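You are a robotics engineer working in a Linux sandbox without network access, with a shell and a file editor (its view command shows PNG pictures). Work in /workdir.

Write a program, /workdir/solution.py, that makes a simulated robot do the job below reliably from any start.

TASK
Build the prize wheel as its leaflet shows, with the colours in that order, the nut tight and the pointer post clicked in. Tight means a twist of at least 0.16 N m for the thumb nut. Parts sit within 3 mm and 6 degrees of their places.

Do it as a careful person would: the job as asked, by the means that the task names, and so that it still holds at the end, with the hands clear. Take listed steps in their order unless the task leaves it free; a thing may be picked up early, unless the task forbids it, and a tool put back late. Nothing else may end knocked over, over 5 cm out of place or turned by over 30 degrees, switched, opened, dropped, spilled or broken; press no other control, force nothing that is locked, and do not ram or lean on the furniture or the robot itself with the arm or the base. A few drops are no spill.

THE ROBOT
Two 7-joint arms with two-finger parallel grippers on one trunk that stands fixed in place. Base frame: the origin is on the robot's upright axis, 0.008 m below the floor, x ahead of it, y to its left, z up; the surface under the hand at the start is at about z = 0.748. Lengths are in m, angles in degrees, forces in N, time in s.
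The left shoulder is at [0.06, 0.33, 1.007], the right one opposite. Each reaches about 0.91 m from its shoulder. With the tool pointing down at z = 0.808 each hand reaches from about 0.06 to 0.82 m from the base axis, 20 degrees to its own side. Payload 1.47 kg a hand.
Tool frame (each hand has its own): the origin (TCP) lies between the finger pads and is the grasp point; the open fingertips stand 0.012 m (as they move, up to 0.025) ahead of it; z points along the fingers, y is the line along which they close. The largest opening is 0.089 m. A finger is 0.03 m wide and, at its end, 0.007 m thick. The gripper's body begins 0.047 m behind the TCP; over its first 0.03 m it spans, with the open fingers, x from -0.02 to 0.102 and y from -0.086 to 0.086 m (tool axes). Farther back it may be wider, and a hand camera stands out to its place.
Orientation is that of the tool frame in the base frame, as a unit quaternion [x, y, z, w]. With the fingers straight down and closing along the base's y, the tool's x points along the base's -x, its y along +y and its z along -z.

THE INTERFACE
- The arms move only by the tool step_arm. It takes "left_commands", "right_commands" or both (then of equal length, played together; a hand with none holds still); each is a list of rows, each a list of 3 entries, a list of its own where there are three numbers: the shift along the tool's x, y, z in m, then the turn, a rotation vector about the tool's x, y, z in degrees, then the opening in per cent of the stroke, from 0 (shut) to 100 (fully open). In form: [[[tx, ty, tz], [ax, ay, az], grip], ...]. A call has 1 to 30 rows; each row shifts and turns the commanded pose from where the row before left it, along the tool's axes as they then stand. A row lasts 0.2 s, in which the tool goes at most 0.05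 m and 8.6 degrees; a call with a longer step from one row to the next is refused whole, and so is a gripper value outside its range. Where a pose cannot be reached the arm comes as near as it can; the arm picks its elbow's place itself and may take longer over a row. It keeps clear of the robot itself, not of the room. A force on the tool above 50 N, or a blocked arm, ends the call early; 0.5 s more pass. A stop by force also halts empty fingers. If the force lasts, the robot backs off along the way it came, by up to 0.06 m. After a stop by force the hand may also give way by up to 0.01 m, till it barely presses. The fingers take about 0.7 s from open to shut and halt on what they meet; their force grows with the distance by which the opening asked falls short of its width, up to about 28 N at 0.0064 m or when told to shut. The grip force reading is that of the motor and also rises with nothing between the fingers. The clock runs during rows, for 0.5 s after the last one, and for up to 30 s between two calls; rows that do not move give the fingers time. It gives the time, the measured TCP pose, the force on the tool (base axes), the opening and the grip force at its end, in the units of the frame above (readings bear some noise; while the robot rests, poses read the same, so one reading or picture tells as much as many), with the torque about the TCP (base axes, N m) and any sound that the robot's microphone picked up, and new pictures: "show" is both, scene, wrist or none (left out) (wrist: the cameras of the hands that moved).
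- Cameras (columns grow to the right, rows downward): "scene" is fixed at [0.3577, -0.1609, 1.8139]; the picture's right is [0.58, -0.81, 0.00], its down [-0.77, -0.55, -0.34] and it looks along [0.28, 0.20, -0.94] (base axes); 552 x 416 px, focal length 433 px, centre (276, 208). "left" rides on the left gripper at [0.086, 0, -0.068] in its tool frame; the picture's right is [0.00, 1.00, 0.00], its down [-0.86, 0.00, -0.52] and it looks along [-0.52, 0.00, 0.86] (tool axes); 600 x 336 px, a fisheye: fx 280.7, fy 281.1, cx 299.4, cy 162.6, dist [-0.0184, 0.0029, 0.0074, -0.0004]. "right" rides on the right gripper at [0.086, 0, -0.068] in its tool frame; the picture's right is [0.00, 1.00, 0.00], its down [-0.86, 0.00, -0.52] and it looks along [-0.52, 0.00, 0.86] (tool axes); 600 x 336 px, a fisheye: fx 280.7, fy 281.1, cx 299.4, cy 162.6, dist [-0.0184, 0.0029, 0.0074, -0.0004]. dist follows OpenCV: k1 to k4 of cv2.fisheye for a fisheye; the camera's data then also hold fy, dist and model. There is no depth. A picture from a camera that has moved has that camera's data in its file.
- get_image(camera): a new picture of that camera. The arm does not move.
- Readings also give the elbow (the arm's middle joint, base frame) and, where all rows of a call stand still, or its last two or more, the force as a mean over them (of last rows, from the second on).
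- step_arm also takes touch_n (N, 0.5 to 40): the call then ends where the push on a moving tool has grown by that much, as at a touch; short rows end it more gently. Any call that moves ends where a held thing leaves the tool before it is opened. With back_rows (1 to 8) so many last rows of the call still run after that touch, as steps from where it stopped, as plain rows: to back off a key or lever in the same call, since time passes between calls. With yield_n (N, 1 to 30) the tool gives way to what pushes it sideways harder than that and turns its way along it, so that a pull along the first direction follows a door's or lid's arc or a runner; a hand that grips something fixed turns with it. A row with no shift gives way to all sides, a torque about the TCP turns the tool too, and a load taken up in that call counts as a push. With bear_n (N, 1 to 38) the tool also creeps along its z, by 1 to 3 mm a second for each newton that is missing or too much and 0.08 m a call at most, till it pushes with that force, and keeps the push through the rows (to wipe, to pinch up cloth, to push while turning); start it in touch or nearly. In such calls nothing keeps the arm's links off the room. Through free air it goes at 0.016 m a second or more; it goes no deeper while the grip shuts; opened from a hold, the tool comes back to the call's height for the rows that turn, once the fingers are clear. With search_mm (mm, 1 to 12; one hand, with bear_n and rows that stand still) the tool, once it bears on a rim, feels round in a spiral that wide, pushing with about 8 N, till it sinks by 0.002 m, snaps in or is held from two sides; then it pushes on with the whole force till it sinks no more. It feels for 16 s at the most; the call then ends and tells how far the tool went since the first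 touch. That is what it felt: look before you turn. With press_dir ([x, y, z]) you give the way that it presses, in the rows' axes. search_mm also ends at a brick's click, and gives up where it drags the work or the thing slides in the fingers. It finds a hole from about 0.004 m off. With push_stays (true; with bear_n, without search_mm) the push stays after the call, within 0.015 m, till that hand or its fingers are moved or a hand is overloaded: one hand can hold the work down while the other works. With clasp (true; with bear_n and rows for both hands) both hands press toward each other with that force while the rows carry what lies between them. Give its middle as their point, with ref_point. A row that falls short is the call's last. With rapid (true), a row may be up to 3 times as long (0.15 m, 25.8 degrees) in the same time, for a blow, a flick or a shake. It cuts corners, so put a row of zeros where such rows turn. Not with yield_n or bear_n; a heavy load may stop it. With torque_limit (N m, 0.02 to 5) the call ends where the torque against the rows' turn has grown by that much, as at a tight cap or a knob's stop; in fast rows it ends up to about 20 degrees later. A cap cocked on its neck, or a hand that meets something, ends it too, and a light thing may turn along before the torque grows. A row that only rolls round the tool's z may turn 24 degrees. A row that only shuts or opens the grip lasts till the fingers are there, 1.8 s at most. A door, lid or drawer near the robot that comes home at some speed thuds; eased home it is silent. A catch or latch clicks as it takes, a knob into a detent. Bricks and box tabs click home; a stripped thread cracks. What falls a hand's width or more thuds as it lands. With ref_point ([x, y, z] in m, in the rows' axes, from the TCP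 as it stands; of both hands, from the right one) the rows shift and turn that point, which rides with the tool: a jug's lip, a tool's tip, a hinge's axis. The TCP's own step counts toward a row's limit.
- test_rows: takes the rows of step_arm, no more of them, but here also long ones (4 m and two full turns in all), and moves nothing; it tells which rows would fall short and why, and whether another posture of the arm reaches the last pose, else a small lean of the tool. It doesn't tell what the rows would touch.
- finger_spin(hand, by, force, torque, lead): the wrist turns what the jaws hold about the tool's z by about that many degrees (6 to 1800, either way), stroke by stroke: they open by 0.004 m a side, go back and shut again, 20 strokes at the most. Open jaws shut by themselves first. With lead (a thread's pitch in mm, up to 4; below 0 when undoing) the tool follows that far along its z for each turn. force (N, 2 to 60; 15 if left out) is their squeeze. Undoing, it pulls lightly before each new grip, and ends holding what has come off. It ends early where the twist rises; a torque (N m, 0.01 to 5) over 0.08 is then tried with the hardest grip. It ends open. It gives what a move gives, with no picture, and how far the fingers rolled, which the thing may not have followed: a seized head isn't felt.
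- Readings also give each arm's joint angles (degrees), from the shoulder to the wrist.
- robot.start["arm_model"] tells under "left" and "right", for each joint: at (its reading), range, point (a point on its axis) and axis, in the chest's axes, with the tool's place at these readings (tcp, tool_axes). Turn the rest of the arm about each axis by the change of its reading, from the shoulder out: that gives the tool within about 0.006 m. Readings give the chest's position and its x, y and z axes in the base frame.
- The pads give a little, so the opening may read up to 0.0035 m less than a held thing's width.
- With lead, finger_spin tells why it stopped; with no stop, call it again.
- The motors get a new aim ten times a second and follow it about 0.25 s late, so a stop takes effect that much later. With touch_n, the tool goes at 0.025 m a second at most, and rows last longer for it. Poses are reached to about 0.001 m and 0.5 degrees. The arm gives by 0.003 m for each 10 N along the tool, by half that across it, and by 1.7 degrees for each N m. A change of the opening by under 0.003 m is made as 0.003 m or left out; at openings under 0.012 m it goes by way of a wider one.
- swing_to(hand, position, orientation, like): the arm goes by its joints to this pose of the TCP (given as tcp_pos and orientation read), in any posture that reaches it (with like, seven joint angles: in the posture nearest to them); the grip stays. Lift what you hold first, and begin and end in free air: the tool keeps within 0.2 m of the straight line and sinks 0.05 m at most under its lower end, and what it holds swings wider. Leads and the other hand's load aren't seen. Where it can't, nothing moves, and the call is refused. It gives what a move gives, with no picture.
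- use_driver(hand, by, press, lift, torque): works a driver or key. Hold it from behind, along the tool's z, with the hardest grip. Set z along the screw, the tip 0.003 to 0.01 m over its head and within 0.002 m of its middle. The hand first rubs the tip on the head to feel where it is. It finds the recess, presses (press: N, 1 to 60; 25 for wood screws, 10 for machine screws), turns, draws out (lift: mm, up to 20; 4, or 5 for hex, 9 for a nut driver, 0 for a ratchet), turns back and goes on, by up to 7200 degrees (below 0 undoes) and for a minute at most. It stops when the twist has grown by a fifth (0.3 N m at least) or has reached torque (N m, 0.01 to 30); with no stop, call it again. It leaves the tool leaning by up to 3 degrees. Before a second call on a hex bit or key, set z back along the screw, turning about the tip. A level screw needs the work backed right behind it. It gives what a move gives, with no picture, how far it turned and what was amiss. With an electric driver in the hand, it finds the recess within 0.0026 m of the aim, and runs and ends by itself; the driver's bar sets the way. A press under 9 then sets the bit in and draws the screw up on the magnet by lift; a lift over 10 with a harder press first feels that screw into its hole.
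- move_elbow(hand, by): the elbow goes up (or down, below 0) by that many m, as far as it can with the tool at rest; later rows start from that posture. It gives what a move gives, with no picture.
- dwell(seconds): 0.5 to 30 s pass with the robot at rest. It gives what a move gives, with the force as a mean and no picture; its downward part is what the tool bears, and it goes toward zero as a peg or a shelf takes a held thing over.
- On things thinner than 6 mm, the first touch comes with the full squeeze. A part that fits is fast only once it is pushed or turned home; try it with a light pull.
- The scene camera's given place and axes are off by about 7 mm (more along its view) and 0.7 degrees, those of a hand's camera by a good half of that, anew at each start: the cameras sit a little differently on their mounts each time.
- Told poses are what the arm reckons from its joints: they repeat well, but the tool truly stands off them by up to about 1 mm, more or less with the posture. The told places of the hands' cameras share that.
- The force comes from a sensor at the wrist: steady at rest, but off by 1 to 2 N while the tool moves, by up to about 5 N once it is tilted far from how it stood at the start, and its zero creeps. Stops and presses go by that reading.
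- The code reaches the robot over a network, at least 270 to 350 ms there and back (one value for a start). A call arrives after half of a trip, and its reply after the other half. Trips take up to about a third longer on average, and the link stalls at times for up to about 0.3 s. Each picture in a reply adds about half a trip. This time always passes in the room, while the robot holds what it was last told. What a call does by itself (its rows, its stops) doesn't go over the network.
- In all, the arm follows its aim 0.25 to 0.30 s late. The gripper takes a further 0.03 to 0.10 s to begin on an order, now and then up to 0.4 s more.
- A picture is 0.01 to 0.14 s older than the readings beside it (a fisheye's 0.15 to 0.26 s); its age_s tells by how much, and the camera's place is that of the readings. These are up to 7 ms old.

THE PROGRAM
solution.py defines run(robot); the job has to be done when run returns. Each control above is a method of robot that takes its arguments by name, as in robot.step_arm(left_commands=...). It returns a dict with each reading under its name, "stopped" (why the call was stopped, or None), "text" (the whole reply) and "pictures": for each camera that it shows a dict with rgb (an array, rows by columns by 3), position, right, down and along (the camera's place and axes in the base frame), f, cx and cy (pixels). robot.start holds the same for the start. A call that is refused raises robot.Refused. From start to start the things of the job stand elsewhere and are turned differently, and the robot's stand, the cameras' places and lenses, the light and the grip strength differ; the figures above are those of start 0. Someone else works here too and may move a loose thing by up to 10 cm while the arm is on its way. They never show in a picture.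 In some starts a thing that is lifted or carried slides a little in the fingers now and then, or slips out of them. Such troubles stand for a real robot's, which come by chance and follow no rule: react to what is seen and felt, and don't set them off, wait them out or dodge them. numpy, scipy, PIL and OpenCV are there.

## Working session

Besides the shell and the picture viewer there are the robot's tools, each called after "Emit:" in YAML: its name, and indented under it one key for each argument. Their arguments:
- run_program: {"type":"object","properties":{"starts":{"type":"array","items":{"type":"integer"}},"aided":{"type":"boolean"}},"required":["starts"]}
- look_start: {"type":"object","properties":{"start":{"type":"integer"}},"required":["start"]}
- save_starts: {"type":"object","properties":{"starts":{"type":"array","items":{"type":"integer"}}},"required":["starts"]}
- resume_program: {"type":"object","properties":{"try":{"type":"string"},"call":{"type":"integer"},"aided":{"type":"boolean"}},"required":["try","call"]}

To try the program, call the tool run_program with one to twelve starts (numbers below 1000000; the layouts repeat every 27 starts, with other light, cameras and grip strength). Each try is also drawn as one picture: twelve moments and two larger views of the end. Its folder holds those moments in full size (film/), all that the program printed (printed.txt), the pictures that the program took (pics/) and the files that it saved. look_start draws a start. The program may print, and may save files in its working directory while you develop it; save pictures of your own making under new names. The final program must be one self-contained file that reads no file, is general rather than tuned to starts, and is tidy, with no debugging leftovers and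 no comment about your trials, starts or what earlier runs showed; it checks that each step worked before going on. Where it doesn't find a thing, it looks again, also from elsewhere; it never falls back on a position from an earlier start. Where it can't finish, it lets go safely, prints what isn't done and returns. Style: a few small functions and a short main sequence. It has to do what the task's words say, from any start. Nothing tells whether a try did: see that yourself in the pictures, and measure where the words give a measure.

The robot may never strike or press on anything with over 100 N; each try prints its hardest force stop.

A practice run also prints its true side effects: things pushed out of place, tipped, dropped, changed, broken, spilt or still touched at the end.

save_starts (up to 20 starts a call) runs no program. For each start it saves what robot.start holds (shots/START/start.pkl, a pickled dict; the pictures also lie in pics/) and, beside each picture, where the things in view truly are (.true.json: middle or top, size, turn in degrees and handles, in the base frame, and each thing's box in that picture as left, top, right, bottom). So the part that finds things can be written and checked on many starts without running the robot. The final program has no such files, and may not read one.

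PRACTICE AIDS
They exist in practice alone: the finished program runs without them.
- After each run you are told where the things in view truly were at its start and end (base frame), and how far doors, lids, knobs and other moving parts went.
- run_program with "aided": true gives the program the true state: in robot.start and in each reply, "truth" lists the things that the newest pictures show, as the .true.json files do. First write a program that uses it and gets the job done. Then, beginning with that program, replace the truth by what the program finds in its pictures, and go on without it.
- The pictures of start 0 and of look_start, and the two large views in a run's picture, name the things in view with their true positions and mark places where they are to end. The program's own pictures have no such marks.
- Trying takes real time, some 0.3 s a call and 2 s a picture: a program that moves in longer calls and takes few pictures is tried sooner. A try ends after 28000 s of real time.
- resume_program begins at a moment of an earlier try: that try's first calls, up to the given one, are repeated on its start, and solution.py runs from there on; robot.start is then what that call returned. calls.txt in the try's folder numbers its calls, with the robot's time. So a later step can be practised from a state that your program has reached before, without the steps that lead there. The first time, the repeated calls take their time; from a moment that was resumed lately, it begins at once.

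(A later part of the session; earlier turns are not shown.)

```bash
cd /workdir && cat src/d_arm.py src/e_bench.py
```

```text
# ---------------------------------------------------------------- the arms

FULL_OPENING = 88.8
UPPER_ARM, FOREARM, WRIST_OFFSET, HAND_LENGTH = 297.7, 351.2, 76, 247
HAND_BODY = np.vstack([lattice((50, 68, 86, 104), (-20, 0, 20), (-47, -75, -102))]
                      + [level(ring(40, 12) * (0.8 if z > -100 else 1, 1.1), z) for z in range(-75, -300, -35)])


def finger_points(opening):
    tip = fingertip(opening)
    sections = [(15, 0, tip), (15, 7, tip), (15, 10, tip - 15), (15, 13, tip - 30), (17, 22, tip - 45), (20, 42, -47), (20, 42, -77)]
    return np.vstack([lattice((-half, 0, half), (-opening / 2 - out, opening / 2 + out), [z]) for half, out, z in sections])


class Arm:
    def __init__(self, robot, hand):
        self.robot, self.hand, self.side = robot, hand, 1 if hand == 'left' else -1
        self.shoulder = np.add(robot.start['chest position'], robot.start['arm_model'][hand]['point'][0]) * 1000
        self.mount, self.bias, self.table_tone = np.zeros(6), np.zeros(3), 0
        self.grip, self.load, self.hold = FULL_OPENING, None, None
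        self.read(robot.start)

    def read(self, reply, aim=None):
        """Takes in a reply. Rows count from the aim, which is the measured pose unless a plain move ran to its end."""
        turn = Rotation.from_quat(reply[self.hand + '_orientation']).as_rotvec(degrees=True)
        self.pose = frame(np.multiply(reply[self.hand + '_tcp_pos'], 1000) + self.bias, turn)
        self.aim = self.pose if aim is None or reply['stopped'] else aim
        self.opening, self.roll = reply[self.hand + '_grip_width'] * 1000, self.side * reply[self.hand + '_joint angles'][6]
        if self.load:
            self.load.pose = self.pose @ self.hold
            if self.opening < min(width for _, width, _, _ in self.load.shape.grips) / 2:
                name, self.load = self.load.name, None
                raise Trouble(f'the {name} slipped out')
        return reply

    def call(self, control, aim=None, **arguments):
        try:
            return self.read(control(**arguments), aim)
        except self.robot.Refused as refusal:
            raise Trouble(f'the {self.hand} arm refused: {refusal}') from None

    def posture(self, pose):
        """The joint angles with the elbow up for this pose, the wrist's place and the reach that is to spare."""
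        along, camera_side = pose[:3, 2], pose[:3, 0]
        flange = pose[:3, 3] - HAND_LENGTH * along - self.shoulder
        out = unit(flange * (1, 1, 0))
        offset = unit(out - along * (out @ along))
        wrist = flange - WRIST_OFFSET * offset
        span = np.clip(norm(wrist), 60, UPPER_ARM + FOREARM - 1)
        elbow = 22.9 + np.degrees(np.arccos((span ** 2 - UPPER_ARM ** 2 - FOREARM ** 2) / (2 * UPPER_ARM * FOREARM)))
        lift = 10.2 + np.degrees(np.arccos((span ** 2 + UPPER_ARM ** 2 - FOREARM ** 2) / (2 * span * UPPER_ARM)))
        lean = bearing_of((wrist[2], wrist @ out)) - lift
        pitch = 180 - bearing_of((-along[2], along @ out)) - lean - elbow
        roll = bearing_of((offset @ camera_side, np.cross(camera_side, offset) @ along))
        joints = [-self.side * bearing_of(out), lean, 0, elbow, 0, pitch, self.side * roll]
        return joints, wrist + self.shoulder, min(UPPER_ARM + FOREARM - norm(wrist), norm(wrist) - 175)

    def azimuth(self, place):
        return bearing_of(place[:2] - self.shoulder[:2])

    def body(self, pose, opening):
        """Points on the hand and the wrist at this pose."""
        wrist = self.posture(pose)[1]
        housing = lattice((-50, 0, 50), self.side * np.array([-50, 10, 70, 125]), (-48, 48))
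        return np.vstack([apply(pose, finger_points(opening)), apply(pose, HAND_BODY), apply(flat(*wrist, self.azimuth(wrist)), housing)])

    def swing(self, pose):
        self.call(self.robot.swing_to, pose, hand=self.hand, position=((pose[:3, 3] - self.bias) / 1000).tolist(),
                  orientation=Rotation.from_matrix(pose[:3, :3]).as_quat().tolist(), like=np.clip(self.posture(pose)[0], -174, 174).tolist())
        if norm(between(self.pose, pose)[0]) > 8:
            raise Trouble(f'the {self.hand} arm was held up')

    def follow(self, poses, **options):
        """Moves through the poses, one row each."""
        steps = [between(start, end) for start, end in zip([self.aim, *poses], poses)]
        rows = [[(shift / 1000).tolist(), turn.tolist(), 100 * min(self.grip / FULL_OPENING, 1)] for shift, turn in steps]
        return self.call(self.robot.step_arm, None if 'bear_n' in options else poses[-1], **{self.hand + '_commands': rows}, **options)

    def line(self, goal, step=15, **options):
        shift, turn = between(self.aim, goal)
        count = int(np.clip(max(norm(shift) / step, norm(turn) / 5) + 1, 1, 30))
        return self.follow([self.aim @ frame(shift * share, turn * share) for share in np.linspace(0, 1, count + 1)[1:]], **options)

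    def touches(self, goal, step=2, force=3):
        """Moves toward the goal and tells whether it met something on the way."""
        return bool(self.line(goal, step, touch_n=force)['stopped'])

    def press(self, force, **options):
        return self.follow([self.aim] * 10, bear_n=force, press_dir=(-self.aim[2, :3]).tolist(), **options)

    def clicks(self, force):
        """Presses down, giving way sideways, and tells whether a click was heard. The swing takes the push off again."""
        text = self.press(force, yield_n=1.5)['text']
        self.swing(self.pose)
        return 'snap' in text or 'click' in text

    def spin(self, angle, **options):
        """Spins a nut along its thread. Gives how far the fingers rolled and why they stopped."""
        rolled, stopped, way = 0, None, 1 if angle > 0 else -1
        for _ in range(6):
            if not stopped and rolled < abs(angle):
                reply = self.call(self.robot.finger_spin, hand=self.hand, by=900 * way, lead=PITCH * way, **options)
                rolled, stopped = rolled + abs(reply['fingers rolled']), reply['stopped']
        self.grip = self.opening
        return rolled, stopped or ''

    def take(self, thing):
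        self.load, self.hold = thing, inv(self.pose) @ thing.pose

    def jaws(self, opening):
        self.grip = opening
        self.follow([self.aim])

    def release(self):
        self.load = None
        self.jaws(self.opening + 12)

    def view(self):
        return View(self.follow([self.aim] * 2, show='wrist')['pictures'][self.hand], self)


# ---------------------------------------------------------------- the bench and the ways across it

WEDGE_COLOURS = ('red', 'yellow', 'green', 'blue')


class Bench:
    """What is known of the work place. Things are listed in the order in which they are best told apart."""

    def __init__(self, robot):
        self.arms = [Arm(robot, 'right'), Arm(robot, 'left')]
        self.top, self.axes, self.half_width, self.clutter, self.snags = 745, flat(), 500, None, []
        self.foot, self.disc = Thing('foot', FOOT, 'black'), Thing('disc', DISC, 'white')
        self.leaflet, self.holder = Thing('leaflet', LEAFLET, 'paper'), Thing('holder', HOLDER, 'wood')
        self.wedges = [Thing(colour + ' wedge', WEDGE, colour) for colour in WEDGE_COLOURS * 2]
        self.cover, self.pointer = Thing('cover', COVER, 'yellow'), Thing('pointer', POINTER, 'red')
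        self.bearing, self.nut = Thing('bearing', BEARING, 'steel'), Thing('nut', NUT, 'black')
        self.post = Thing('post', POST, 'steel')
        self.things = [self.foot, self.disc, self.leaflet, *self.wedges, self.cover, self.holder, self.post,
                       self.pointer, self.bearing, self.nut]
        self.built = [self.foot]

    def others(self, *things):
        return [thing for thing in self.things if thing.pose is not None and thing not in things]

    def wheel(self):
        return [thing for thing in self.built if thing in (self.disc, *self.wedges, self.cover)]

    def stand(self):
        return [thing for thing in self.built if thing not in self.wheel()]

    def astray(self, thing):
        """Whether it lies or leans on something else."""
        return thing.shape is not POST and not np.allclose(thing.pose[2], (0, 0, 1, self.top), atol=0.01)

    def beyond(self, points):
        """How far the points lie over a neighbour's place."""
        return abs(apply(inv(self.axes), points)[..., 1]) - self.half_width

    def room(self, points, *ignored, limit=40):
        """How far each point is from the nearest thing."""
        room = np.full(len(points), float(limit))
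        for thing in self.others(*ignored):
            local = apply(inv(thing.pose), points)
            near = (norm(local[:, :2], axis=1) < thing.shape.radius + limit) & (local[:, 2] < thing.shape.height + limit)
            room[near] = np.minimum(room[near], thing.distance(points[near]))
        return room

    def clearance(self, points, *ignored):
        """The least distance of the points from the things and from what the neighbours may have standing there."""
        neighbours = np.maximum(40 - self.beyond(points), points[:, 2] - self.top - 170)
        if self.clutter:
            aside = self.clutter.query(points[:, :2], distance_upper_bound=50)[0]
            neighbours = np.where(aside > CELL, np.maximum(neighbours, aside), neighbours)
        leaflet = np.inf if self.leaflet.pose is None else self.leaflet.distance(points).min() - 5
        return min(self.room(points, *ignored).min(), leaflet, max(neighbours.min(), neighbours.min() / 2))

    def bare_spots(self, margin, *ignored):
        spots = lattice(np.arange(300, 800, 10), np.arange(-400, 450, 10), [self.top])
        return spots[(self.room(spots, *ignored, limit=margin) >= margin) & (self.beyond(spots) < -margin)]

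    def free_spot(self, margin, *ignored):
        """A bare spot that both hands reach with ease."""
        spots = self.bare_spots(margin, *ignored)
        if not len(spots):
            raise Trouble('there is no room on the table')
        return spots[norm(spots[:, :2] - (500, 0), axis=1).argmin()]


def stance(arm, pose, roll=None):
    """The numbers that tool_pose takes, the yaw counted through as the wrist's roll is."""
    roll = arm.side * arm.posture(pose)[0][6] if roll is None else roll
    near = arm.azimuth(pose[:3, 3]) + roll
    yaw = near + wrap(bearing_of(pose[:, 1]) + 90 - near)
    return np.array([*pose[:3, 3], yaw, bearing_of((-pose[2, 2], pose[2, 0])), -np.degrees(np.arcsin(pose[2, 1]))])


def clear_route(bench, arm, corners):
    """Stops along the corners, raised as little as keeps the hand and its load off everything; None if there are none."""
    def swept(start, end):
        poses = [tool_pose(*place) for place in np.linspace(start, end, 2 + int(max(abs(end - start) / (15, 15, 30, 10, 10, 10))))]
        load = [apply(pose @ arm.hold, arm.load.shape.points) for pose in poses if arm.load]
        return bench.clearance(np.vstack([arm.body(pose, arm.opening) for pose in poses] + load), arm.load)

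    stride, turn, margin = (130, 45, 16) if arm.load else (220, 90, 30)
    stops = corners[:1]
    for start, end in zip(corners, corners[1:]):
        legs = np.ceil(max(norm((end - start)[:3]) / stride, *abs(end - start)[3:] * (1, 2, 2) / turn))
        stops += list(np.linspace(start, end, int(legs) + 1)[1:])
    up, lifts = np.eye(6)[2], []
    for start, end in zip(stops, stops[1:]):
        needed = min([margin] + [swept(stop, stop) - 2 for stop in (start, end) if stop is stops[0] or stop is stops[-1]])
        lifts.append(next((lift for lift in (0, 12, 25, 40, 60, 90, 130, 180, 240, 300)
                           if swept(start + lift * up, end + lift * up) >= needed), None))
    if None in lifts:
        return None
    route = [stop + max(before, after) * up for stop, before, after in zip(stops, [0, *lifts], [*lifts, 0])]
    route = route[0 if lifts[0] else 1:] + (stops[-1:] if lifts[-1] else [])
    return route if all(arm.posture(tool_pose(*stop))[2] > 1 for stop in route) else None


def travel(bench, arm, goal):
    """Goes to a pose by the shortest clear way, drawing back toward the robot first or last if need be."""
    start, end, back = stance(arm, arm.pose, arm.roll), stance(arm, goal), -np.eye(6)[0]
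    if max(abs(end - start)) < 3:
        return
    routes = []
    for first, last in sorted(lattice((0, 90, 200), (0, 90, 200)), key=sum):
        if not routes or min(routes)[0] > norm((end - start)[:3]) + 100:
            route = clear_route(bench, arm, [start, start + first * back, end + last * back, end])
            if route:
                routes.append((norm(np.diff([start, *route], axis=0)[:, :3], axis=1).sum(), len(routes), route))
    if not routes:
        raise Trouble(f'the {arm.hand} arm has no clear way')
    for stop in min(routes)[2]:
        arm.swing(tool_pose(*stop))


def park(bench, arm):
    travel(bench, arm, tool_pose(360, 500 * arm.side, bench.top + 330, 30 * arm.side, 0))


def park_both(bench):
    for arm in bench.arms:
        park(bench, arm)


def go(bench, arm, goal):
    for other in bench.arms:
        if other is not arm:
            park(bench, other)
    travel(bench, arm, goal)


def look(bench, arm, pose=None):
    """A view from that pose, with its colours taken against the bare table's."""
    if pose is not None:
        go(bench, arm, pose)
    view = arm.view()
    table = view.tones(bench.bare_spots(15))
    if len(table) > 20:
        arm.table_tone = np.median(table, 0)
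    view.tone -= arm.table_tone
    return view


def look_down(bench, place, aside=0):
    """A wide view of a place from above, by the nearer hand."""
    arm = bench.arms[int(place[1, 3] > 0)]
    arm.grip = FULL_OPENING
    out = place[:2, 3] - arm.shoulder[:2]
    facing = flat(*arm.shoulder[:2], bench.top, bearing_of(out))
    return look(bench, arm, facing @ tool_pose(np.clip(norm(out) - 30, 340, 660), aside, 200, 0, 22))


# ---------------------------------------------------------------- getting to know the bench

def overview(bench, arm, aside=240):
    return [look(bench, arm, tool_pose(x, aside * arm.side, bench.top + 335, 0, tilt)) for x, tilt in ((460, 10), (580, 22), (680, 35))]


def whole_plan(bench, views):
    return Plan(views, (620, 40, bench.top), (420, 620))


def plan_round(bench, views, thing, margin):
    return Plan(views, (*thing.pose[:2, 3], bench.top), (thing.shape.radius + margin,) * 2)


def find_borders(bench, views):
    """The work place is the widest stretch of the table's colour; its sides run where that stretch is narrowest.

    Beyond them, whatever no view shows as bare table counts as a neighbour's clutter.
    """
    plans = [whole_plan(bench, some) for some in (views, *([view] for view in views))]
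    masks = [plans[0].mask('table')] + [plan.mask('table') + plan.mask('shaded table') for plan in plans]
    table, *bare = (cv2.morphologyEx(np.uint8(mask), cv2.MORPH_OPEN, np.ones((7, 7))) for mask in masks)
    _, labels, stats, _ = cv2.connectedComponentsWithStats(table)
    points = plans[0].points
    outline = cv2.convexHull(np.float32(points[labels == 1 + stats[1:, cv2.CC_STAT_AREA].argmax(), :2]))[:, 0]
    axes = min((flat(yaw=yaw) for yaw in np.arange(-20, 20, 0.25)), key=lambda axes: np.ptp(outline @ axes[:2, 1]))
    across = outline @ axes[:2, 1]
    bench.axes, bench.half_width = axes @ flat(y=(across.max() + across.min()) / 2), np.ptp(across) / 2
    bench.clutter = KDTree(points[~np.any(bare, 0) & (bench.beyond(points) > 40), :2])


def possible_places(bench, thing, plan):
    """Where in the plan a thing may be: in the work place, not inside other things, and not where one of its colour shows."""
    places = plan.points.reshape(-1, 3)
    unlike = [other for other in bench.things if other.colour not in (thing.colour, bench.leaflet.colour)]
    possible = bench.room(places + (0, 0, 2), thing, limit=5) >= (5 if plan.middle[2] < bench.top + 3 else 0)
    for height in (2, 34):
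        possible &= bench.room(level(places[:, :2], bench.top + height), thing, *unlike) > 10
    aside, ahead = (-150, 550) if thing is bench.leaflet else (40, 255)
    return (possible & (bench.beyond(places) < aside) & (places[:, 0] > ahead)).reshape(plan.seen.shape)


def guesses(bench, thing, plan):
    """Where the plan suggests that a thing stands: its shape, its pose and how far off that may be."""
    possible = possible_places(bench, thing, plan)
    if thing is bench.leaflet:
        return [(LEAFLET, plan.best_place(LEAFLET_HEM, thing.colour, possible, range(-24, 25, 2))[1], (10, 25, 0, 0, 0, 3))]
    score, pose = plan.best_place(thing.upright, thing.colour, possible)
    return [(thing.upright, pose, (6, 6, 0, 0, 0, thing.upright.twist))] if score > 0.55 else []


def wild_guesses(bench, thing, plan):
    """The same for a thing that was dropped: it may have any side up, and lie or lean on other things."""
    shapes = [thing.upright, *thing.upright.fallen]
    if thing is bench.post:
        _, shoulders = plan.raised(52).best_place(shapes.pop(0), thing.colour, possible_places(bench, thing, plan))
        yield POST, raised(shoulders, -52), (5, 5, 0, 0, 0, 20)
        yield POST, raised(bench.holder.pose, 4), (3, 3, 0, 0, 0, 0)
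        yield POST, bench.foot.pose @ flat(SOCKET_RADIUS, z=10), (3, 3, 0, 0, 0, 0)
    for height in (0, 6, 16, 34):
        layer = plan.raised(height)
        layer.seen &= possible_places(bench, thing, layer)
        for shape in shapes:
            score, pose = layer.best_place(shape, thing.colour, layer.seen)
            for lean in [] if score < 0.4 else [(0, 0), *ring(28, 8)] if height == 16 else [(0, 0)]:
                leaning = pose @ about(frame(shape.corners[0].mean(0)), (0, 0, 0, *lean, 0))
                yield shape, leaning, (6, 6, *((5, 12, 12) if height else (0, 0, 0)), shape.twist)


def doubt(bench, thing, views):
    """What speaks against the way a dropped thing seems to lie. Only its print tells which side of a wedge is up."""
    face = apply(thing.pose @ thing.shape.stand, lattice(range(-45, 0, 2), (-5, 0, 5), [3]))
    printed = any(len(tones) > 30 and np.median(tones.std(0)) > 0.1 for tones in (view.tones(face) for view in views))
    wrong_side = thing.upright is WEDGE and printed == thing.tipped()
    alone = bench.room(apply(thing.pose, thing.shape.points), thing).min() > 10
    return (0.3 if alone else 0.1) * bench.astray(thing) + 0.05 * thing.tipped() + 0.3 * wrong_side


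def find(bench, thing, plan, needed=0.2, dropped=False):
    """Looks for a thing in a plan, and tells whether its edges match those in the views as well as needed."""
    trials = [(needed, thing.shape, thing.pose)]
    twins = [other for other in bench.others(thing) if other.upright is thing.upright]
    for thing.shape, thing.pose, spread in (wild_guesses if dropped else guesses)(bench, thing, plan):
        match = fit(plan.views, [thing], spread, () if dropped else bench.others())
        if all(apart(thing.pose, twin.pose) > 10 for twin in twins):
            trials.append((match - (dropped and doubt(bench, thing, plan.views)), thing.shape, thing.pose))
    match, thing.shape, thing.pose = max(trials, key=lambda trial: trial[0])
    return match > needed


def seek(bench, thing):
    """Looks for a thing from two sides where it was last; failing that, where it seems to be in a view of the whole table."""
    handled = bool(thing.shape.grips)
    for aside, needed in ((0, 0.35), (240, 0.3), (130, 0.25), (350, 0.2)):
        if aside:
            plan = whole_plan(bench, [view for arm in bench.arms for view in overview(bench, arm, aside)])
            if find(bench, thing, plan, dropped=handled) and not handled:
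                return
        if thing.pose is not None:
            plan = plan_round(bench, [look_down(bench, thing.pose, side) for side in (-45, 45)], thing, 200)
            if find(bench, thing, plan, needed, dropped=handled):
                return
    raise Trouble(f'the {thing.name} is nowhere to be seen')


def find_all(bench, views, things):
    """Looks for the things afresh and gives those that it misses. The post is taken to stand in its holder."""
    plan, missed = whole_plan(bench, views), []
    for thing in things:
        thing.pose = None
    for thing in things:
        if thing is bench.post:
            thing.pose = None if bench.holder in missed else raised(bench.holder.pose, 4)
        elif not find(bench, thing, plan):
            missed.append(thing)
    return missed


def feel_table(bench, arm, plan):
    """The table's height, by touch at a spot that looks bare."""
    bare = cv2.distanceTransform(cv2.medianBlur(np.uint8(plan.mask('table')), 5), cv2.DIST_L2, 3) * CELL
    x, y, _ = plan.points.reshape(-1, 3)[np.argmax(bare.clip(0, 55) - norm(plan.points[..., :2] - (500, 0), axis=2) / 8)]
    arm.jaws(20)
    above = tool_pose(x, y, bench.top + 25 + fingertip(20), arm.azimuth(np.array([x, y])), 0)
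    go(bench, arm, raised(above, 40))
    arm.line(above)
    if not arm.touches(raised(above, -58)):
        raise Trouble('the table was not felt')
    height = arm.pose[2, 3] - fingertip(arm.opening)
    arm.line(raised(above, 40))
    arm.jaws(FULL_OPENING)
    return height


def calibrate(bench, arm, far_views):
    """Finds how the camera sits on the hand from views of the foot from all round."""
    for _ in range(2):
        mount, out = arm.mount.copy(), bench.foot.pose[:2, 3] - arm.shoulder[:2]
        x, y = arm.shoulder[:2] + unit(out) * min(norm(out) - 30, 680)
        views = [look(bench, arm, tool_pose(x, y, bench.top + 140, bearing_of(out) + roll, tilt))
                 for roll, tilt in ((-130, 0), (-65, 0), (0, 25), (65, 0), (130, 0))]
        if fit(far_views + views, [bench.foot], (10, 10, 0, 0, 0, 5), mount_spread=(6, 6, 15, 1, 1, 1)) > 0.5:
            return
        arm.mount[:], far_views[:] = mount, overview(bench, arm, 130)
        find(bench, bench.foot, whole_plan(bench, far_views))
    raise Trouble(f'the {arm.hand} camera does not agree with itself')


def survey(bench):
    """Finds the things roughly, then the table's height and the cameras' errors, and then the things exactly."""
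    right, left = bench.arms
    views = {arm: overview(bench, arm) for arm in (left, right)}
    plan = whole_plan(bench, views[left] + views[right])
    find_borders(bench, views[left] + views[right])
    if bench.foot in find_all(bench, views[left] + views[right], bench.things):
        seek(bench, bench.foot)
    height = feel_table(bench, right, plan)
    move(bench.others(), flat(z=height - bench.top))
    bench.top = height
    calibrate(bench, right, views[right])
    foot = bench.foot.pose
    left.bias[2] = bench.top - feel_table(bench, left, plan)
    calibrate(bench, left, views[left])
    if apart(foot, bench.foot.pose) < 6:
        left.bias[:2], bench.foot.pose = (foot - bench.foot.pose)[:2, 3], foot
    find_borders(bench, views[left] + views[right])
    for thing in find_all(bench, views[left] + views[right], bench.things[1:]):
        seek(bench, thing)
    bench.post.pose = raised(bench.holder.pose, 4)


def colours_round(view, middle, radii):
    """The colours of a wheel's eight fields, anticlockwise from its x axis; None unless each clearly comes twice."""
    colours = []
    for field in range(8):
        points = np.array([(middle @ flat(yaw=45 * field + turn) @ flat(radius))[:3, 3] for radius in radii for turn in (-10, -5, 0, 5, 10)])
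        tones = view.tones(points)
        colours += [colour for colour in WEDGE_COLOURS if has_colour(tones, colour).sum() > 0.5 * len(points)]
    return colours if sorted(colours) == sorted(WEDGE_COLOURS * 2) else None


def read_leaflet(bench):
    """The colours in the leaflet's view from above, anticlockwise from the pointer."""
    arm = bench.arms[0]
    for back, aside in ((170, -126), (200, -170), (190, -70)):
        view = look(bench, arm, bench.leaflet.pose @ tool_pose(-back, aside, 160, 0, 40))
        drawing = bench.leaflet.pose @ flat(-96) @ frame(turn=(0, -63.2, 0)) @ flat(44, -126)
        colours = colours_round(view, drawing, (13, 16, 19, 22, 25))
        if colours:
            return colours
    raise Trouble('the leaflet could not be read')
```

```bash
cd /workdir && cat src/f_job.py
```

```text
# ---------------------------------------------------------------- taking hold

Grasp = namedtuple('Grasp', 'cost arm tool width goal')
TILTS = (0, 10, 20, 30, 40, 50, -10)


def tool_on(turn, tilt, width, floor):
    """The tool in a part's own frame, with the part's axis on the pads and the lowest finger corner at floor."""
    aside = np.clip(tilt / 2.5, -8, 8)
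    height = floor + (15 - abs(aside)) * abs(np.sin(np.radians(tilt))) + 6 * np.cos(np.radians(tilt))
    return tool_pose(0, 0, height, turn, tilt) @ frame((aside, 0, 6 - fingertip(width)))


def stand_off(pose, height=60):
    """Where the hand waits and looks, before and after it is at that pose."""
    return raised(pose, height) @ frame((0, 0, -25))


def strain(arm, pose):
    """What speaks against a pose: a stretched arm, a wrist rolled far, a tool that leans far out of the arm's plane."""
    joints, _, spare = arm.posture(pose)
    roll, spare = abs(joints[6]), min(spare, arm.posture(stand_off(pose))[2] + 2)
    sideways = abs(pose[:3, 2] @ flat(yaw=arm.azimuth(pose[:3, 3]))[:3, 1])
    if spare < 4 or roll > 160:
        return np.inf
    return max(25 - spare, 0) / 2 + roll / 100 + max(roll - 125, 0) / 5 + 30 * max(sideways - 0.35, 0) + max(-joints[5], 0) / 3


def gape(bench, thing):
    """How much wider than a thing the fingers open to take it."""
    return 7 if thing.tipped() else 22 if bench.astray(thing) else 14


def crowding(bench, arm, pose, opening, thing):
    points = arm.body(pose, opening)
    clearance = min(bench.clearance(points, thing), apply(pose, HAND_BODY)[:, 2].min() - bench.top - 10)
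    snags = sum(apart(pose, snag) < 30 and norm(between(pose, snag)[1]) < 20 for snag in bench.snags)
    return max(12 - clearance, 0) + 10 * max(3 - clearance, 0) + 15 * snags ** 2


def best_grasp(bench, thing, base, offsets, tilts):
    """The easiest way to take a thing so that the same hand can put it at one of these offsets from the base."""
    options = []
    for arm in bench.arms:
        for turn, width, floor, drawback in thing.shape.grips:
            for tilt in tilts:
                tool = tool_on(turn, tilt, width, floor)
                cost = strain(arm, thing.pose @ tool) + abs(tilt) * (0.4 if tilt > 0 else 0.8)
                cost += drawback + apart(arm.pose, thing.pose) / 200
                if cost < np.inf:
                    options += [Grasp(cost + strain(arm, base @ offset @ tool) + abs(wrap(yaw_of(base @ offset) - yaw_of(thing.pose))) / 60,
                                      arm, tool, width, offset) for offset in offsets]
    best = Grasp(np.inf, None, None, None, None)
    for option in sorted(options, key=lambda option: option.cost):
        cost = option.cost
        for pose in (thing.pose, base @ option.goal):
            if cost < best.cost:
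                cost += crowding(bench, option.arm, pose @ option.tool, option.width + gape(bench, thing), thing)
        if cost < best.cost:
            best = option._replace(cost=cost)
    return best


def alike(thing, offset):
    """The offsets at which the thing looks the same as at this one."""
    return [offset @ flat(yaw=yaw) for yaw in range(0, 360, thing.shape.period or 30)]


def relay_grasp(bench, thing, spot):
    """The easiest way to move a thing to a spot. A tipped one gets a quarter turn back, or else is laid ready for that."""
    yaws = range(0, 360, 45)
    if thing.tipped():
        grasp = best_grasp(bench, thing, spot, [thing.shape.resting(flat(yaw=yaw) @ frame(turn=(0, 90, 0))) for yaw in yaws], (-30, 60))
        if grasp.cost < 70:
            return grasp
        yaws = (-30, 0, 30)
    return best_grasp(bench, thing, spot, [flat(yaw=yaw) for yaw in yaws], TILTS)


def locate(bench, thing, grasp):
    """Looks at a thing from close by, or else seeks it. Tells whether it lay about where it was thought to."""
    expected = thing.pose
    go(bench, grasp.arm, stand_off(expected @ grasp.tool, 110 if thing is bench.disc else 60))
    grasp.arm.grip = grasp.width + 50
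    view = look(bench, grasp.arm)
    if thing is bench.post or thing.tipped() or bench.astray(thing):
        found = fit([view], [thing], (4, 4, 0, 0, 0, 0), bench.others()) > 0.2
    else:
        found = find(bench, thing, plan_round(bench, [view], thing, 110))
    if not found:
        seek(bench, thing)
    seen_turn = yaw_of(thing.pose) - yaw_of(expected)
    least_turn = wrap(seen_turn, thing.shape.period or 1)
    thing.pose = thing.pose @ flat(yaw=least_turn - seen_turn)
    return found and apart(thing.pose, expected) < 10 and abs(least_turn) < 8


def drag_clear(bench, thing):
    """Draws a thing that lies hemmed in on the table toward free room, with the shut fingertips bearing on its top."""
    body, edges = apply(thing.pose, thing.shape.corners[0]), apply(thing.pose, thing.shape.points)
    column = np.vstack([edges, level(edges[:, :2], bench.top + 30)])
    shift = max(level(ring(30, 16), 0), key=lambda shift: sum(np.log(bench.room(column + shift * share, thing).clip(0.2)).sum()
                                                              for share in (0.3, 0.6, 1)))
    spot = Thing('spot', SPOT, thing.colour)
    spot.pose = flat(*body.mean(0)[:2], body[:, 2].max() + 12)
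    grasp = best_grasp(bench, spot, spot.pose, [frame(shift)], TILTS)
    arm, above = grasp.arm, grasp.arm and spot.pose @ grasp.tool
    if grasp.cost < 150 and body[:, 2].min() < bench.top + 8 and thing.shape is not POST:
        go(bench, arm, raised(above, 50))
        arm.jaws(0)
        if arm.touches(raised(above, bench.top + 3 - spot.pose[2, 3])) and arm.pose[2, 3] < above[2, 3] - 8:
            arm.line(frame(shift) @ arm.aim, 3, bear_n=4, press_dir=(-arm.aim[2, :3]).tolist())
        arm.line(raised(arm.aim, 50))


def take_hold(bench, thing, grasp):
    arm, pose = grasp.arm, thing.pose @ grasp.tool
    leeway = 11 if bench.astray(thing) or thing.tipped() else 3
    arm.grip = grasp.width + gape(bench, thing)
    if arm.touches(raised(pose, thing.shape.height + 5 + leeway), 5, 6) or arm.touches(pose, 4, 5):
        if arm.pose[2, 3] > pose[2, 3] + leeway:
            bench.snags.append(pose)
            arm.line(raised(arm.aim, 50))
            drag_clear(bench, thing)
            raise Trouble(f'the hand met something above the {thing.name}')
        arm.line(raised(arm.aim, 2))
    arm.jaws(0)
    if abs(arm.opening - grasp.width) > 6.5:
        raise Trouble(f'the fingers missed the {thing.name}')
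    if thing.shape in (POST, POINTER):
        thing.pose = thing.pose @ flat(yaw=wrap(bearing_of(arm.pose[:, 1]) - yaw_of(thing.pose), 90))
    arm.take(thing)


def lift(bench, arm, height=SPINDLE_TOP + 15):
    """Lifts the load straight up to a height above the table, and lets go if it is stuck."""
    if arm.touches(raised(arm.aim, max(bench.top + height - arm.load.pose[2, 3], 1)), 4, 7):
        arm.release()
        raise Trouble('a part is stuck')


def lift_off(bench, arm):
    """Lifts the load off the table, drawing it away from under the wheel's rim first."""
    points = apply(raised(arm.load.pose, 5), arm.load.shape.points)
    shifts = lattice(range(-40, 41, 4), range(-40, 41, 4), [0])
    free = norm((points + shifts[:, None] - bench.foot.pose[:3, 3])[..., :2], axis=2).min(1) > DISC.radius + 10
    if bench.disc in bench.built and not free[len(shifts) // 2]:
        shift = max(shifts[free], key=lambda shift: bench.room(points + shift, arm.load, limit=5).min() - norm(shift) / 5)
        arm.line(raised(arm.aim, 5))
        arm.line(frame(shift) @ arm.aim, 4)
    lift(bench, arm, 30 if arm.load is bench.post else 18)


def set_down(bench, arm, goal):
    thing = arm.load
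    travel(bench, arm, raised(goal @ inv(arm.hold), 85 if thing.tipped() else 30))
    arm.touches(raised(goal @ inv(arm.hold), -15), 3)
    arm.release()
    thing.pose = goal
    arm.line(raised(arm.aim, 50))


def fetch(bench, thing, base, offset):
    """Picks a thing up in a grasp that suits its seat; where there is none, it first sets it right at a handier spot."""
    for _ in range(8):
        grasp, spot = best_grasp(bench, thing, base.pose, alike(thing, offset), [0] if thing is bench.nut else TILTS), None
        lies_badly = bench.astray(thing) or thing.tipped()
        if lies_badly or grasp.cost > 35 and thing is not bench.post:
            place = flat(*bench.free_spot(thing.shape.radius + 25, thing))
            relay = relay_grasp(bench, thing, place)
            if lies_badly or relay.cost + 12 < grasp.cost or apart(place, thing.pose) > 100:
                grasp, spot = relay, place
        if grasp.cost > 300:
            raise Trouble(f'the {thing.name} is out of reach')
        if locate(bench, thing, grasp):
            take_hold(bench, thing, grasp)
            (lift if lies_badly else lift_off)(bench, grasp.arm)
            if spot is None:
                return grasp
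            set_down(bench, grasp.arm, spot @ grasp.goal)
            if thing.tipped():
                thing.shape, thing.pose = thing.upright, thing.pose @ thing.shape.stand
                seek(bench, thing)
    raise Trouble(f'the {thing.name} could not be taken')


def let_go(bench):
    """Puts down what a hand still holds and lifts the hands clear."""
    for arm in bench.arms:
        if arm.load:
            lift(bench, arm)
            set_down(bench, arm, flat(*bench.free_spot(arm.load.shape.radius + 25, arm.load), yaw_of(arm.load.pose)))
        elif arm.pose[2, 3] < bench.top + 130:
            arm.release()
            arm.line(raised(arm.aim, 60))
        if arm.opening < FULL_OPENING - 3:
            arm.jaws(FULL_OPENING)


# ---------------------------------------------------------------- keeping track of the work

def track(bench, view, base, shift=3, turn=8):
    """Corrects the place of the wheel or of its stand, whichever the base belongs to, and gives the match."""
    if base is bench.foot:
        return fit([view], bench.stand(), (shift, shift, 0, 0, 0, turn / 2), bench.others())
    match = fit([view], bench.wheel(), (shift, shift, 0, 0, 0, turn), bench.others())
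    move(bench.stand(), flat(*(bench.disc.pose - bench.foot.pose)[:2, 3]))
    return match


def review(bench):
    """Finds what is built so far anew, in case it was shifted or the wheel was turned. Gives the view."""
    view, foot = look_down(bench, bench.foot.pose), bench.foot.pose
    if bench.disc not in bench.built:
        if not find(bench, bench.foot, whole_plan(bench, [view])):
            seek(bench, bench.foot)
        move(bench.built[1:], bench.foot.pose @ inv(foot))
        return view
    starts = [(bench.disc.pose @ flat(yaw=turn), abs(turn) / 2000) for turn in range(-135, 181, 45)]
    fit_from(starts, [view], bench.wheel(), (15, 15, 0, 0, 0, 22), bench.others())
    if track(bench, view, bench.disc) < 0.3:
        raise Trouble('the wheel is not where it was')
    track(bench, view, bench.foot, 0, 20)
    return view


def check_hold(view, grasp):
    """Measures how the part really sits in the fingers; a tall one may have slid down and tipped."""
    thing = grasp.arm.load
    tall, turns = thing.shape in (DISC, POST), thing.shape in (DISC, WEDGE)
    starts = [(raised(thing.pose, -slid), slid / 500) for slid in ((0, 8, 18) if tall else [0])]
    pads = thing.pose @ flat(yaw=bearing_of(grasp.tool[:, 1]) + 90)
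    fit_from(starts, [view], [thing], (4, 2, 4 * tall, 0, 4 * tall, 8 * turns), pivot=pads)
    grasp.arm.take(thing)


def check_seat(bench, arm, thing, base, offset):
    """Lets go, draws the hand back and makes sure that the thing is seen in its seat."""
    if arm.load:
        arm.release()
    arm.line(raised(arm.aim, 30), 8)
    arm.grip = FULL_OPENING
    arm.line(stand_off(arm.aim, 30), 20)
    view = look(bench, arm)
    if thing is not bench.disc:
        track(bench, view, base)
    thing.pose = base.pose @ offset
    match = fit([view], [thing], (4, 4, 0, 0, 0, {45: 22, 360: 8}.get(thing.shape.period, 0)), bench.others())
    shift, turn = between(base.pose @ offset, thing.pose)
    if match < 0.2 or norm(shift) > (2.2 if thing.shape is WEDGE else 4) or thing.shape.period == 360 and norm(turn) > 5:
        raise Trouble(f'the {thing.name} is not in its seat')
    bench.built.append(thing)
    if thing is not bench.disc:
        thing.pose = base.pose @ offset
        track(bench, view, base)


# ---------------------------------------------------------------- putting together

def bring(bench, grasp, base, entry):
    """Carries the part over its seat, lines it up by eye and gives the tool's pose for the seat."""
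    arm = grasp.arm
    view = look(bench, arm, raised(base.pose @ grasp.goal @ inv(arm.hold), entry + 22))
    check_hold(view, grasp)
    if arm.load not in (bench.disc, bench.pointer) and track(bench, view, base) < 0.3:
        raise Trouble(f'the {base.name} is not where it was')
    seated = base.pose @ grasp.goal @ inv(arm.hold)
    arm.touches(raised(seated, entry + 9), 6, 5)
    return seated


def slide_on(bench, arm, seated, slack=6):
    """Lowers the part till it bears within slack of its seat, feeling for the hole wherever it catches above that."""
    for width in (3, 4, 5):
        touched = arm.touches(raised(arm.aim, seated[2, 3] - arm.aim[2, 3] - 4))
        if arm.pose[2, 3] > seated[2, 3] + slack:
            arm.press(4, search_mm=width)
        elif arm.pose[2, 3] > seated[2, 3] + 2:
            arm.press(4)
        if touched and arm.pose[2, 3] < seated[2, 3] + slack:
            return
    raise Trouble(f'the {arm.load.name} does not go on')


def lay_in(bench, arm, seated):
    arm.touches(raised(seated, -1), 1.5, 2)


def screw_on(bench, arm, seated):
    """Starts the nut on its thread in one long turn, then spins it down till it is tight. If it binds early, it comes off again."""
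    axis = flat(*arm.load.pose[:3, 3])
    travel(bench, arm, about(axis, (0, 0, 6, 0, 0, arm.azimuth(axis[:3, 3]) + 140 - yaw_of(seated))) @ arm.aim)
    slide_on(bench, arm, raised(seated, THREAD_LENGTH), 2.5)
    for _ in range(2):
        axis = flat(*arm.load.pose[:3, 3])
        arm.follow([about(axis, (0, 0, 0, 0, 0, -turn)) @ arm.aim for turn in range(10, 141, 10)], bear_n=4, torque_limit=TIGHT)
    arm.touches(raised(arm.aim, 8), 0.5)
    if arm.load.pose[2, 3] > axis[2, 3] + 2.5:
        raise Trouble('the nut did not take the thread')
    arm.release()
    whole = 360 * THREAD_LENGTH / PITCH
    rolled, stopped = arm.spin(2 * whole, torque=TIGHT)
    if 'rose to the torque' not in stopped or rolled < 0.55 * whole:
        arm.spin(-whole)
        arm.jaws(0)
        arm.load = bench.nut
        raise Trouble('the nut does not run down tight')


def click_in(bench, arm, seated):
    """Presses the post home. Where the fingers slide along it instead, they press on the shoulders beside its tenon."""
    slide_on(bench, arm, seated, 12)
    tenon = flat(*arm.load.pose[:3, 3]) @ tool_on(*stance(arm, arm.pose)[3:5], 10, 56)
    if arm.clicks(20) or arm.clicks(32):
        return
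    arm.release()
    arm.line(raised(tenon, 8))
    arm.jaws(13)
    arm.touches(raised(tenon, -15))
    clicked = arm.clicks(38) or arm.clicks(38)
    arm.jaws(30)
    if not clicked:
        raise Trouble('the post did not click')


def assemble(bench, thing, base, offset, entry, put=slide_on):
    """Brings a thing to an offset from the base; it first meets its counterpart at entry above that seat.

    After a mishap it tries once more with the same hold, or else starts afresh from wherever the thing lies.
    """
    grasp = None
    for attempt in range(7):
        try:
            if grasp and grasp.arm.load and (attempt % 2 or thing is bench.post):
                lift(bench, grasp.arm)
            else:
                if attempt:
                    grasp = None
                    let_go(bench)
                    review(bench)
                    seek(bench, thing)
                grasp = fetch(bench, thing, base, offset)
            put(bench, grasp.arm, bring(bench, grasp, base, entry))
            return check_seat(bench, grasp.arm, thing, base, offset)
        except Trouble as trouble:
            print('Mishap:', trouble)
    raise Trouble(f'the {thing.name} could not be put in place')


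def turn_wheel(bench, turn):
    """Turns the wheel by its nearest peg."""
    wedge = min(bench.wedges, key=lambda wedge: wedge.pose[0, 3])
    arc = [about(bench.disc.pose, (0, 0, 0, 0, 0, turn * share)) for share in np.linspace(0, 1, 16)[1:]]
    grasp = best_grasp(bench, wedge, arc[-1] @ wedge.pose, [flat()], TILTS)
    go(bench, grasp.arm, stand_off(wedge.pose @ grasp.tool))
    take_hold(bench, wedge, grasp)
    grasp.arm.load = None
    grasp.arm.follow([motion @ grasp.arm.aim for motion in arc], touch_n=6)
    move(bench.wheel(), arc[-1])


def set_wheel_straight(bench):
    """Has the first field face the socket, as in the leaflet, should the wheel have turned on its bearing."""
    for _ in range(5):
        try:
            let_go(bench)
            review(bench)
            turn = wrap(yaw_of(bench.foot.pose) - yaw_of(bench.disc.pose))
            if abs(turn) < 3:
                return
            turn_wheel(bench, np.clip(turn, -45, 45))
        except Trouble as trouble:
            print('Mishap:', trouble)
    let_go(bench)


def build(bench):
    survey(bench)
    colours = read_leaflet(bench)
    assemble(bench, bench.bearing, bench.foot, flat(z=16), SPINDLE_TOP - 16)
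    assemble(bench, bench.disc, bench.foot, flat(z=26), SPINDLE_TOP - 26)
    for field, colour in enumerate(colours):
        wedge = min((wedge for wedge in bench.wedges if wedge.colour == colour and wedge not in bench.built),
                    key=lambda wedge: apart(wedge.pose, bench.foot.pose))
        assemble(bench, wedge, bench.disc, flat(yaw=45 * field) @ flat(PEG_RADIUS + 1, z=5), 6, lay_in)
    assemble(bench, bench.cover, bench.disc, flat(z=13), SPINDLE_TOP - 39)
    assemble(bench, bench.nut, bench.disc, flat(z=31.5), SPINDLE_TOP - 57.5, screw_on)
    set_wheel_straight(bench)
    assemble(bench, bench.post, bench.foot, flat(SOCKET_RADIUS, z=8), 15, click_in)
    assemble(bench, bench.pointer, bench.foot, flat(SOCKET_RADIUS, z=64, yaw=180), 13)
    if colours_round(review(bench), raised(bench.disc.pose, 11), (35, 42, 49, 70)) != colours:
        raise Trouble('the colours are not as in the leaflet')


def run(robot):
    bench = Bench(robot)
    for step in (build, let_go, let_go, park_both):
        try:
            step(bench)
        except Trouble as trouble:
            loose = [thing.name for thing in bench.things if thing not in (*bench.built, bench.leaflet, bench.holder)]
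            print(f'Not done: {trouble}. Still loose: {", ".join(loose) or "nothing"}.')
```

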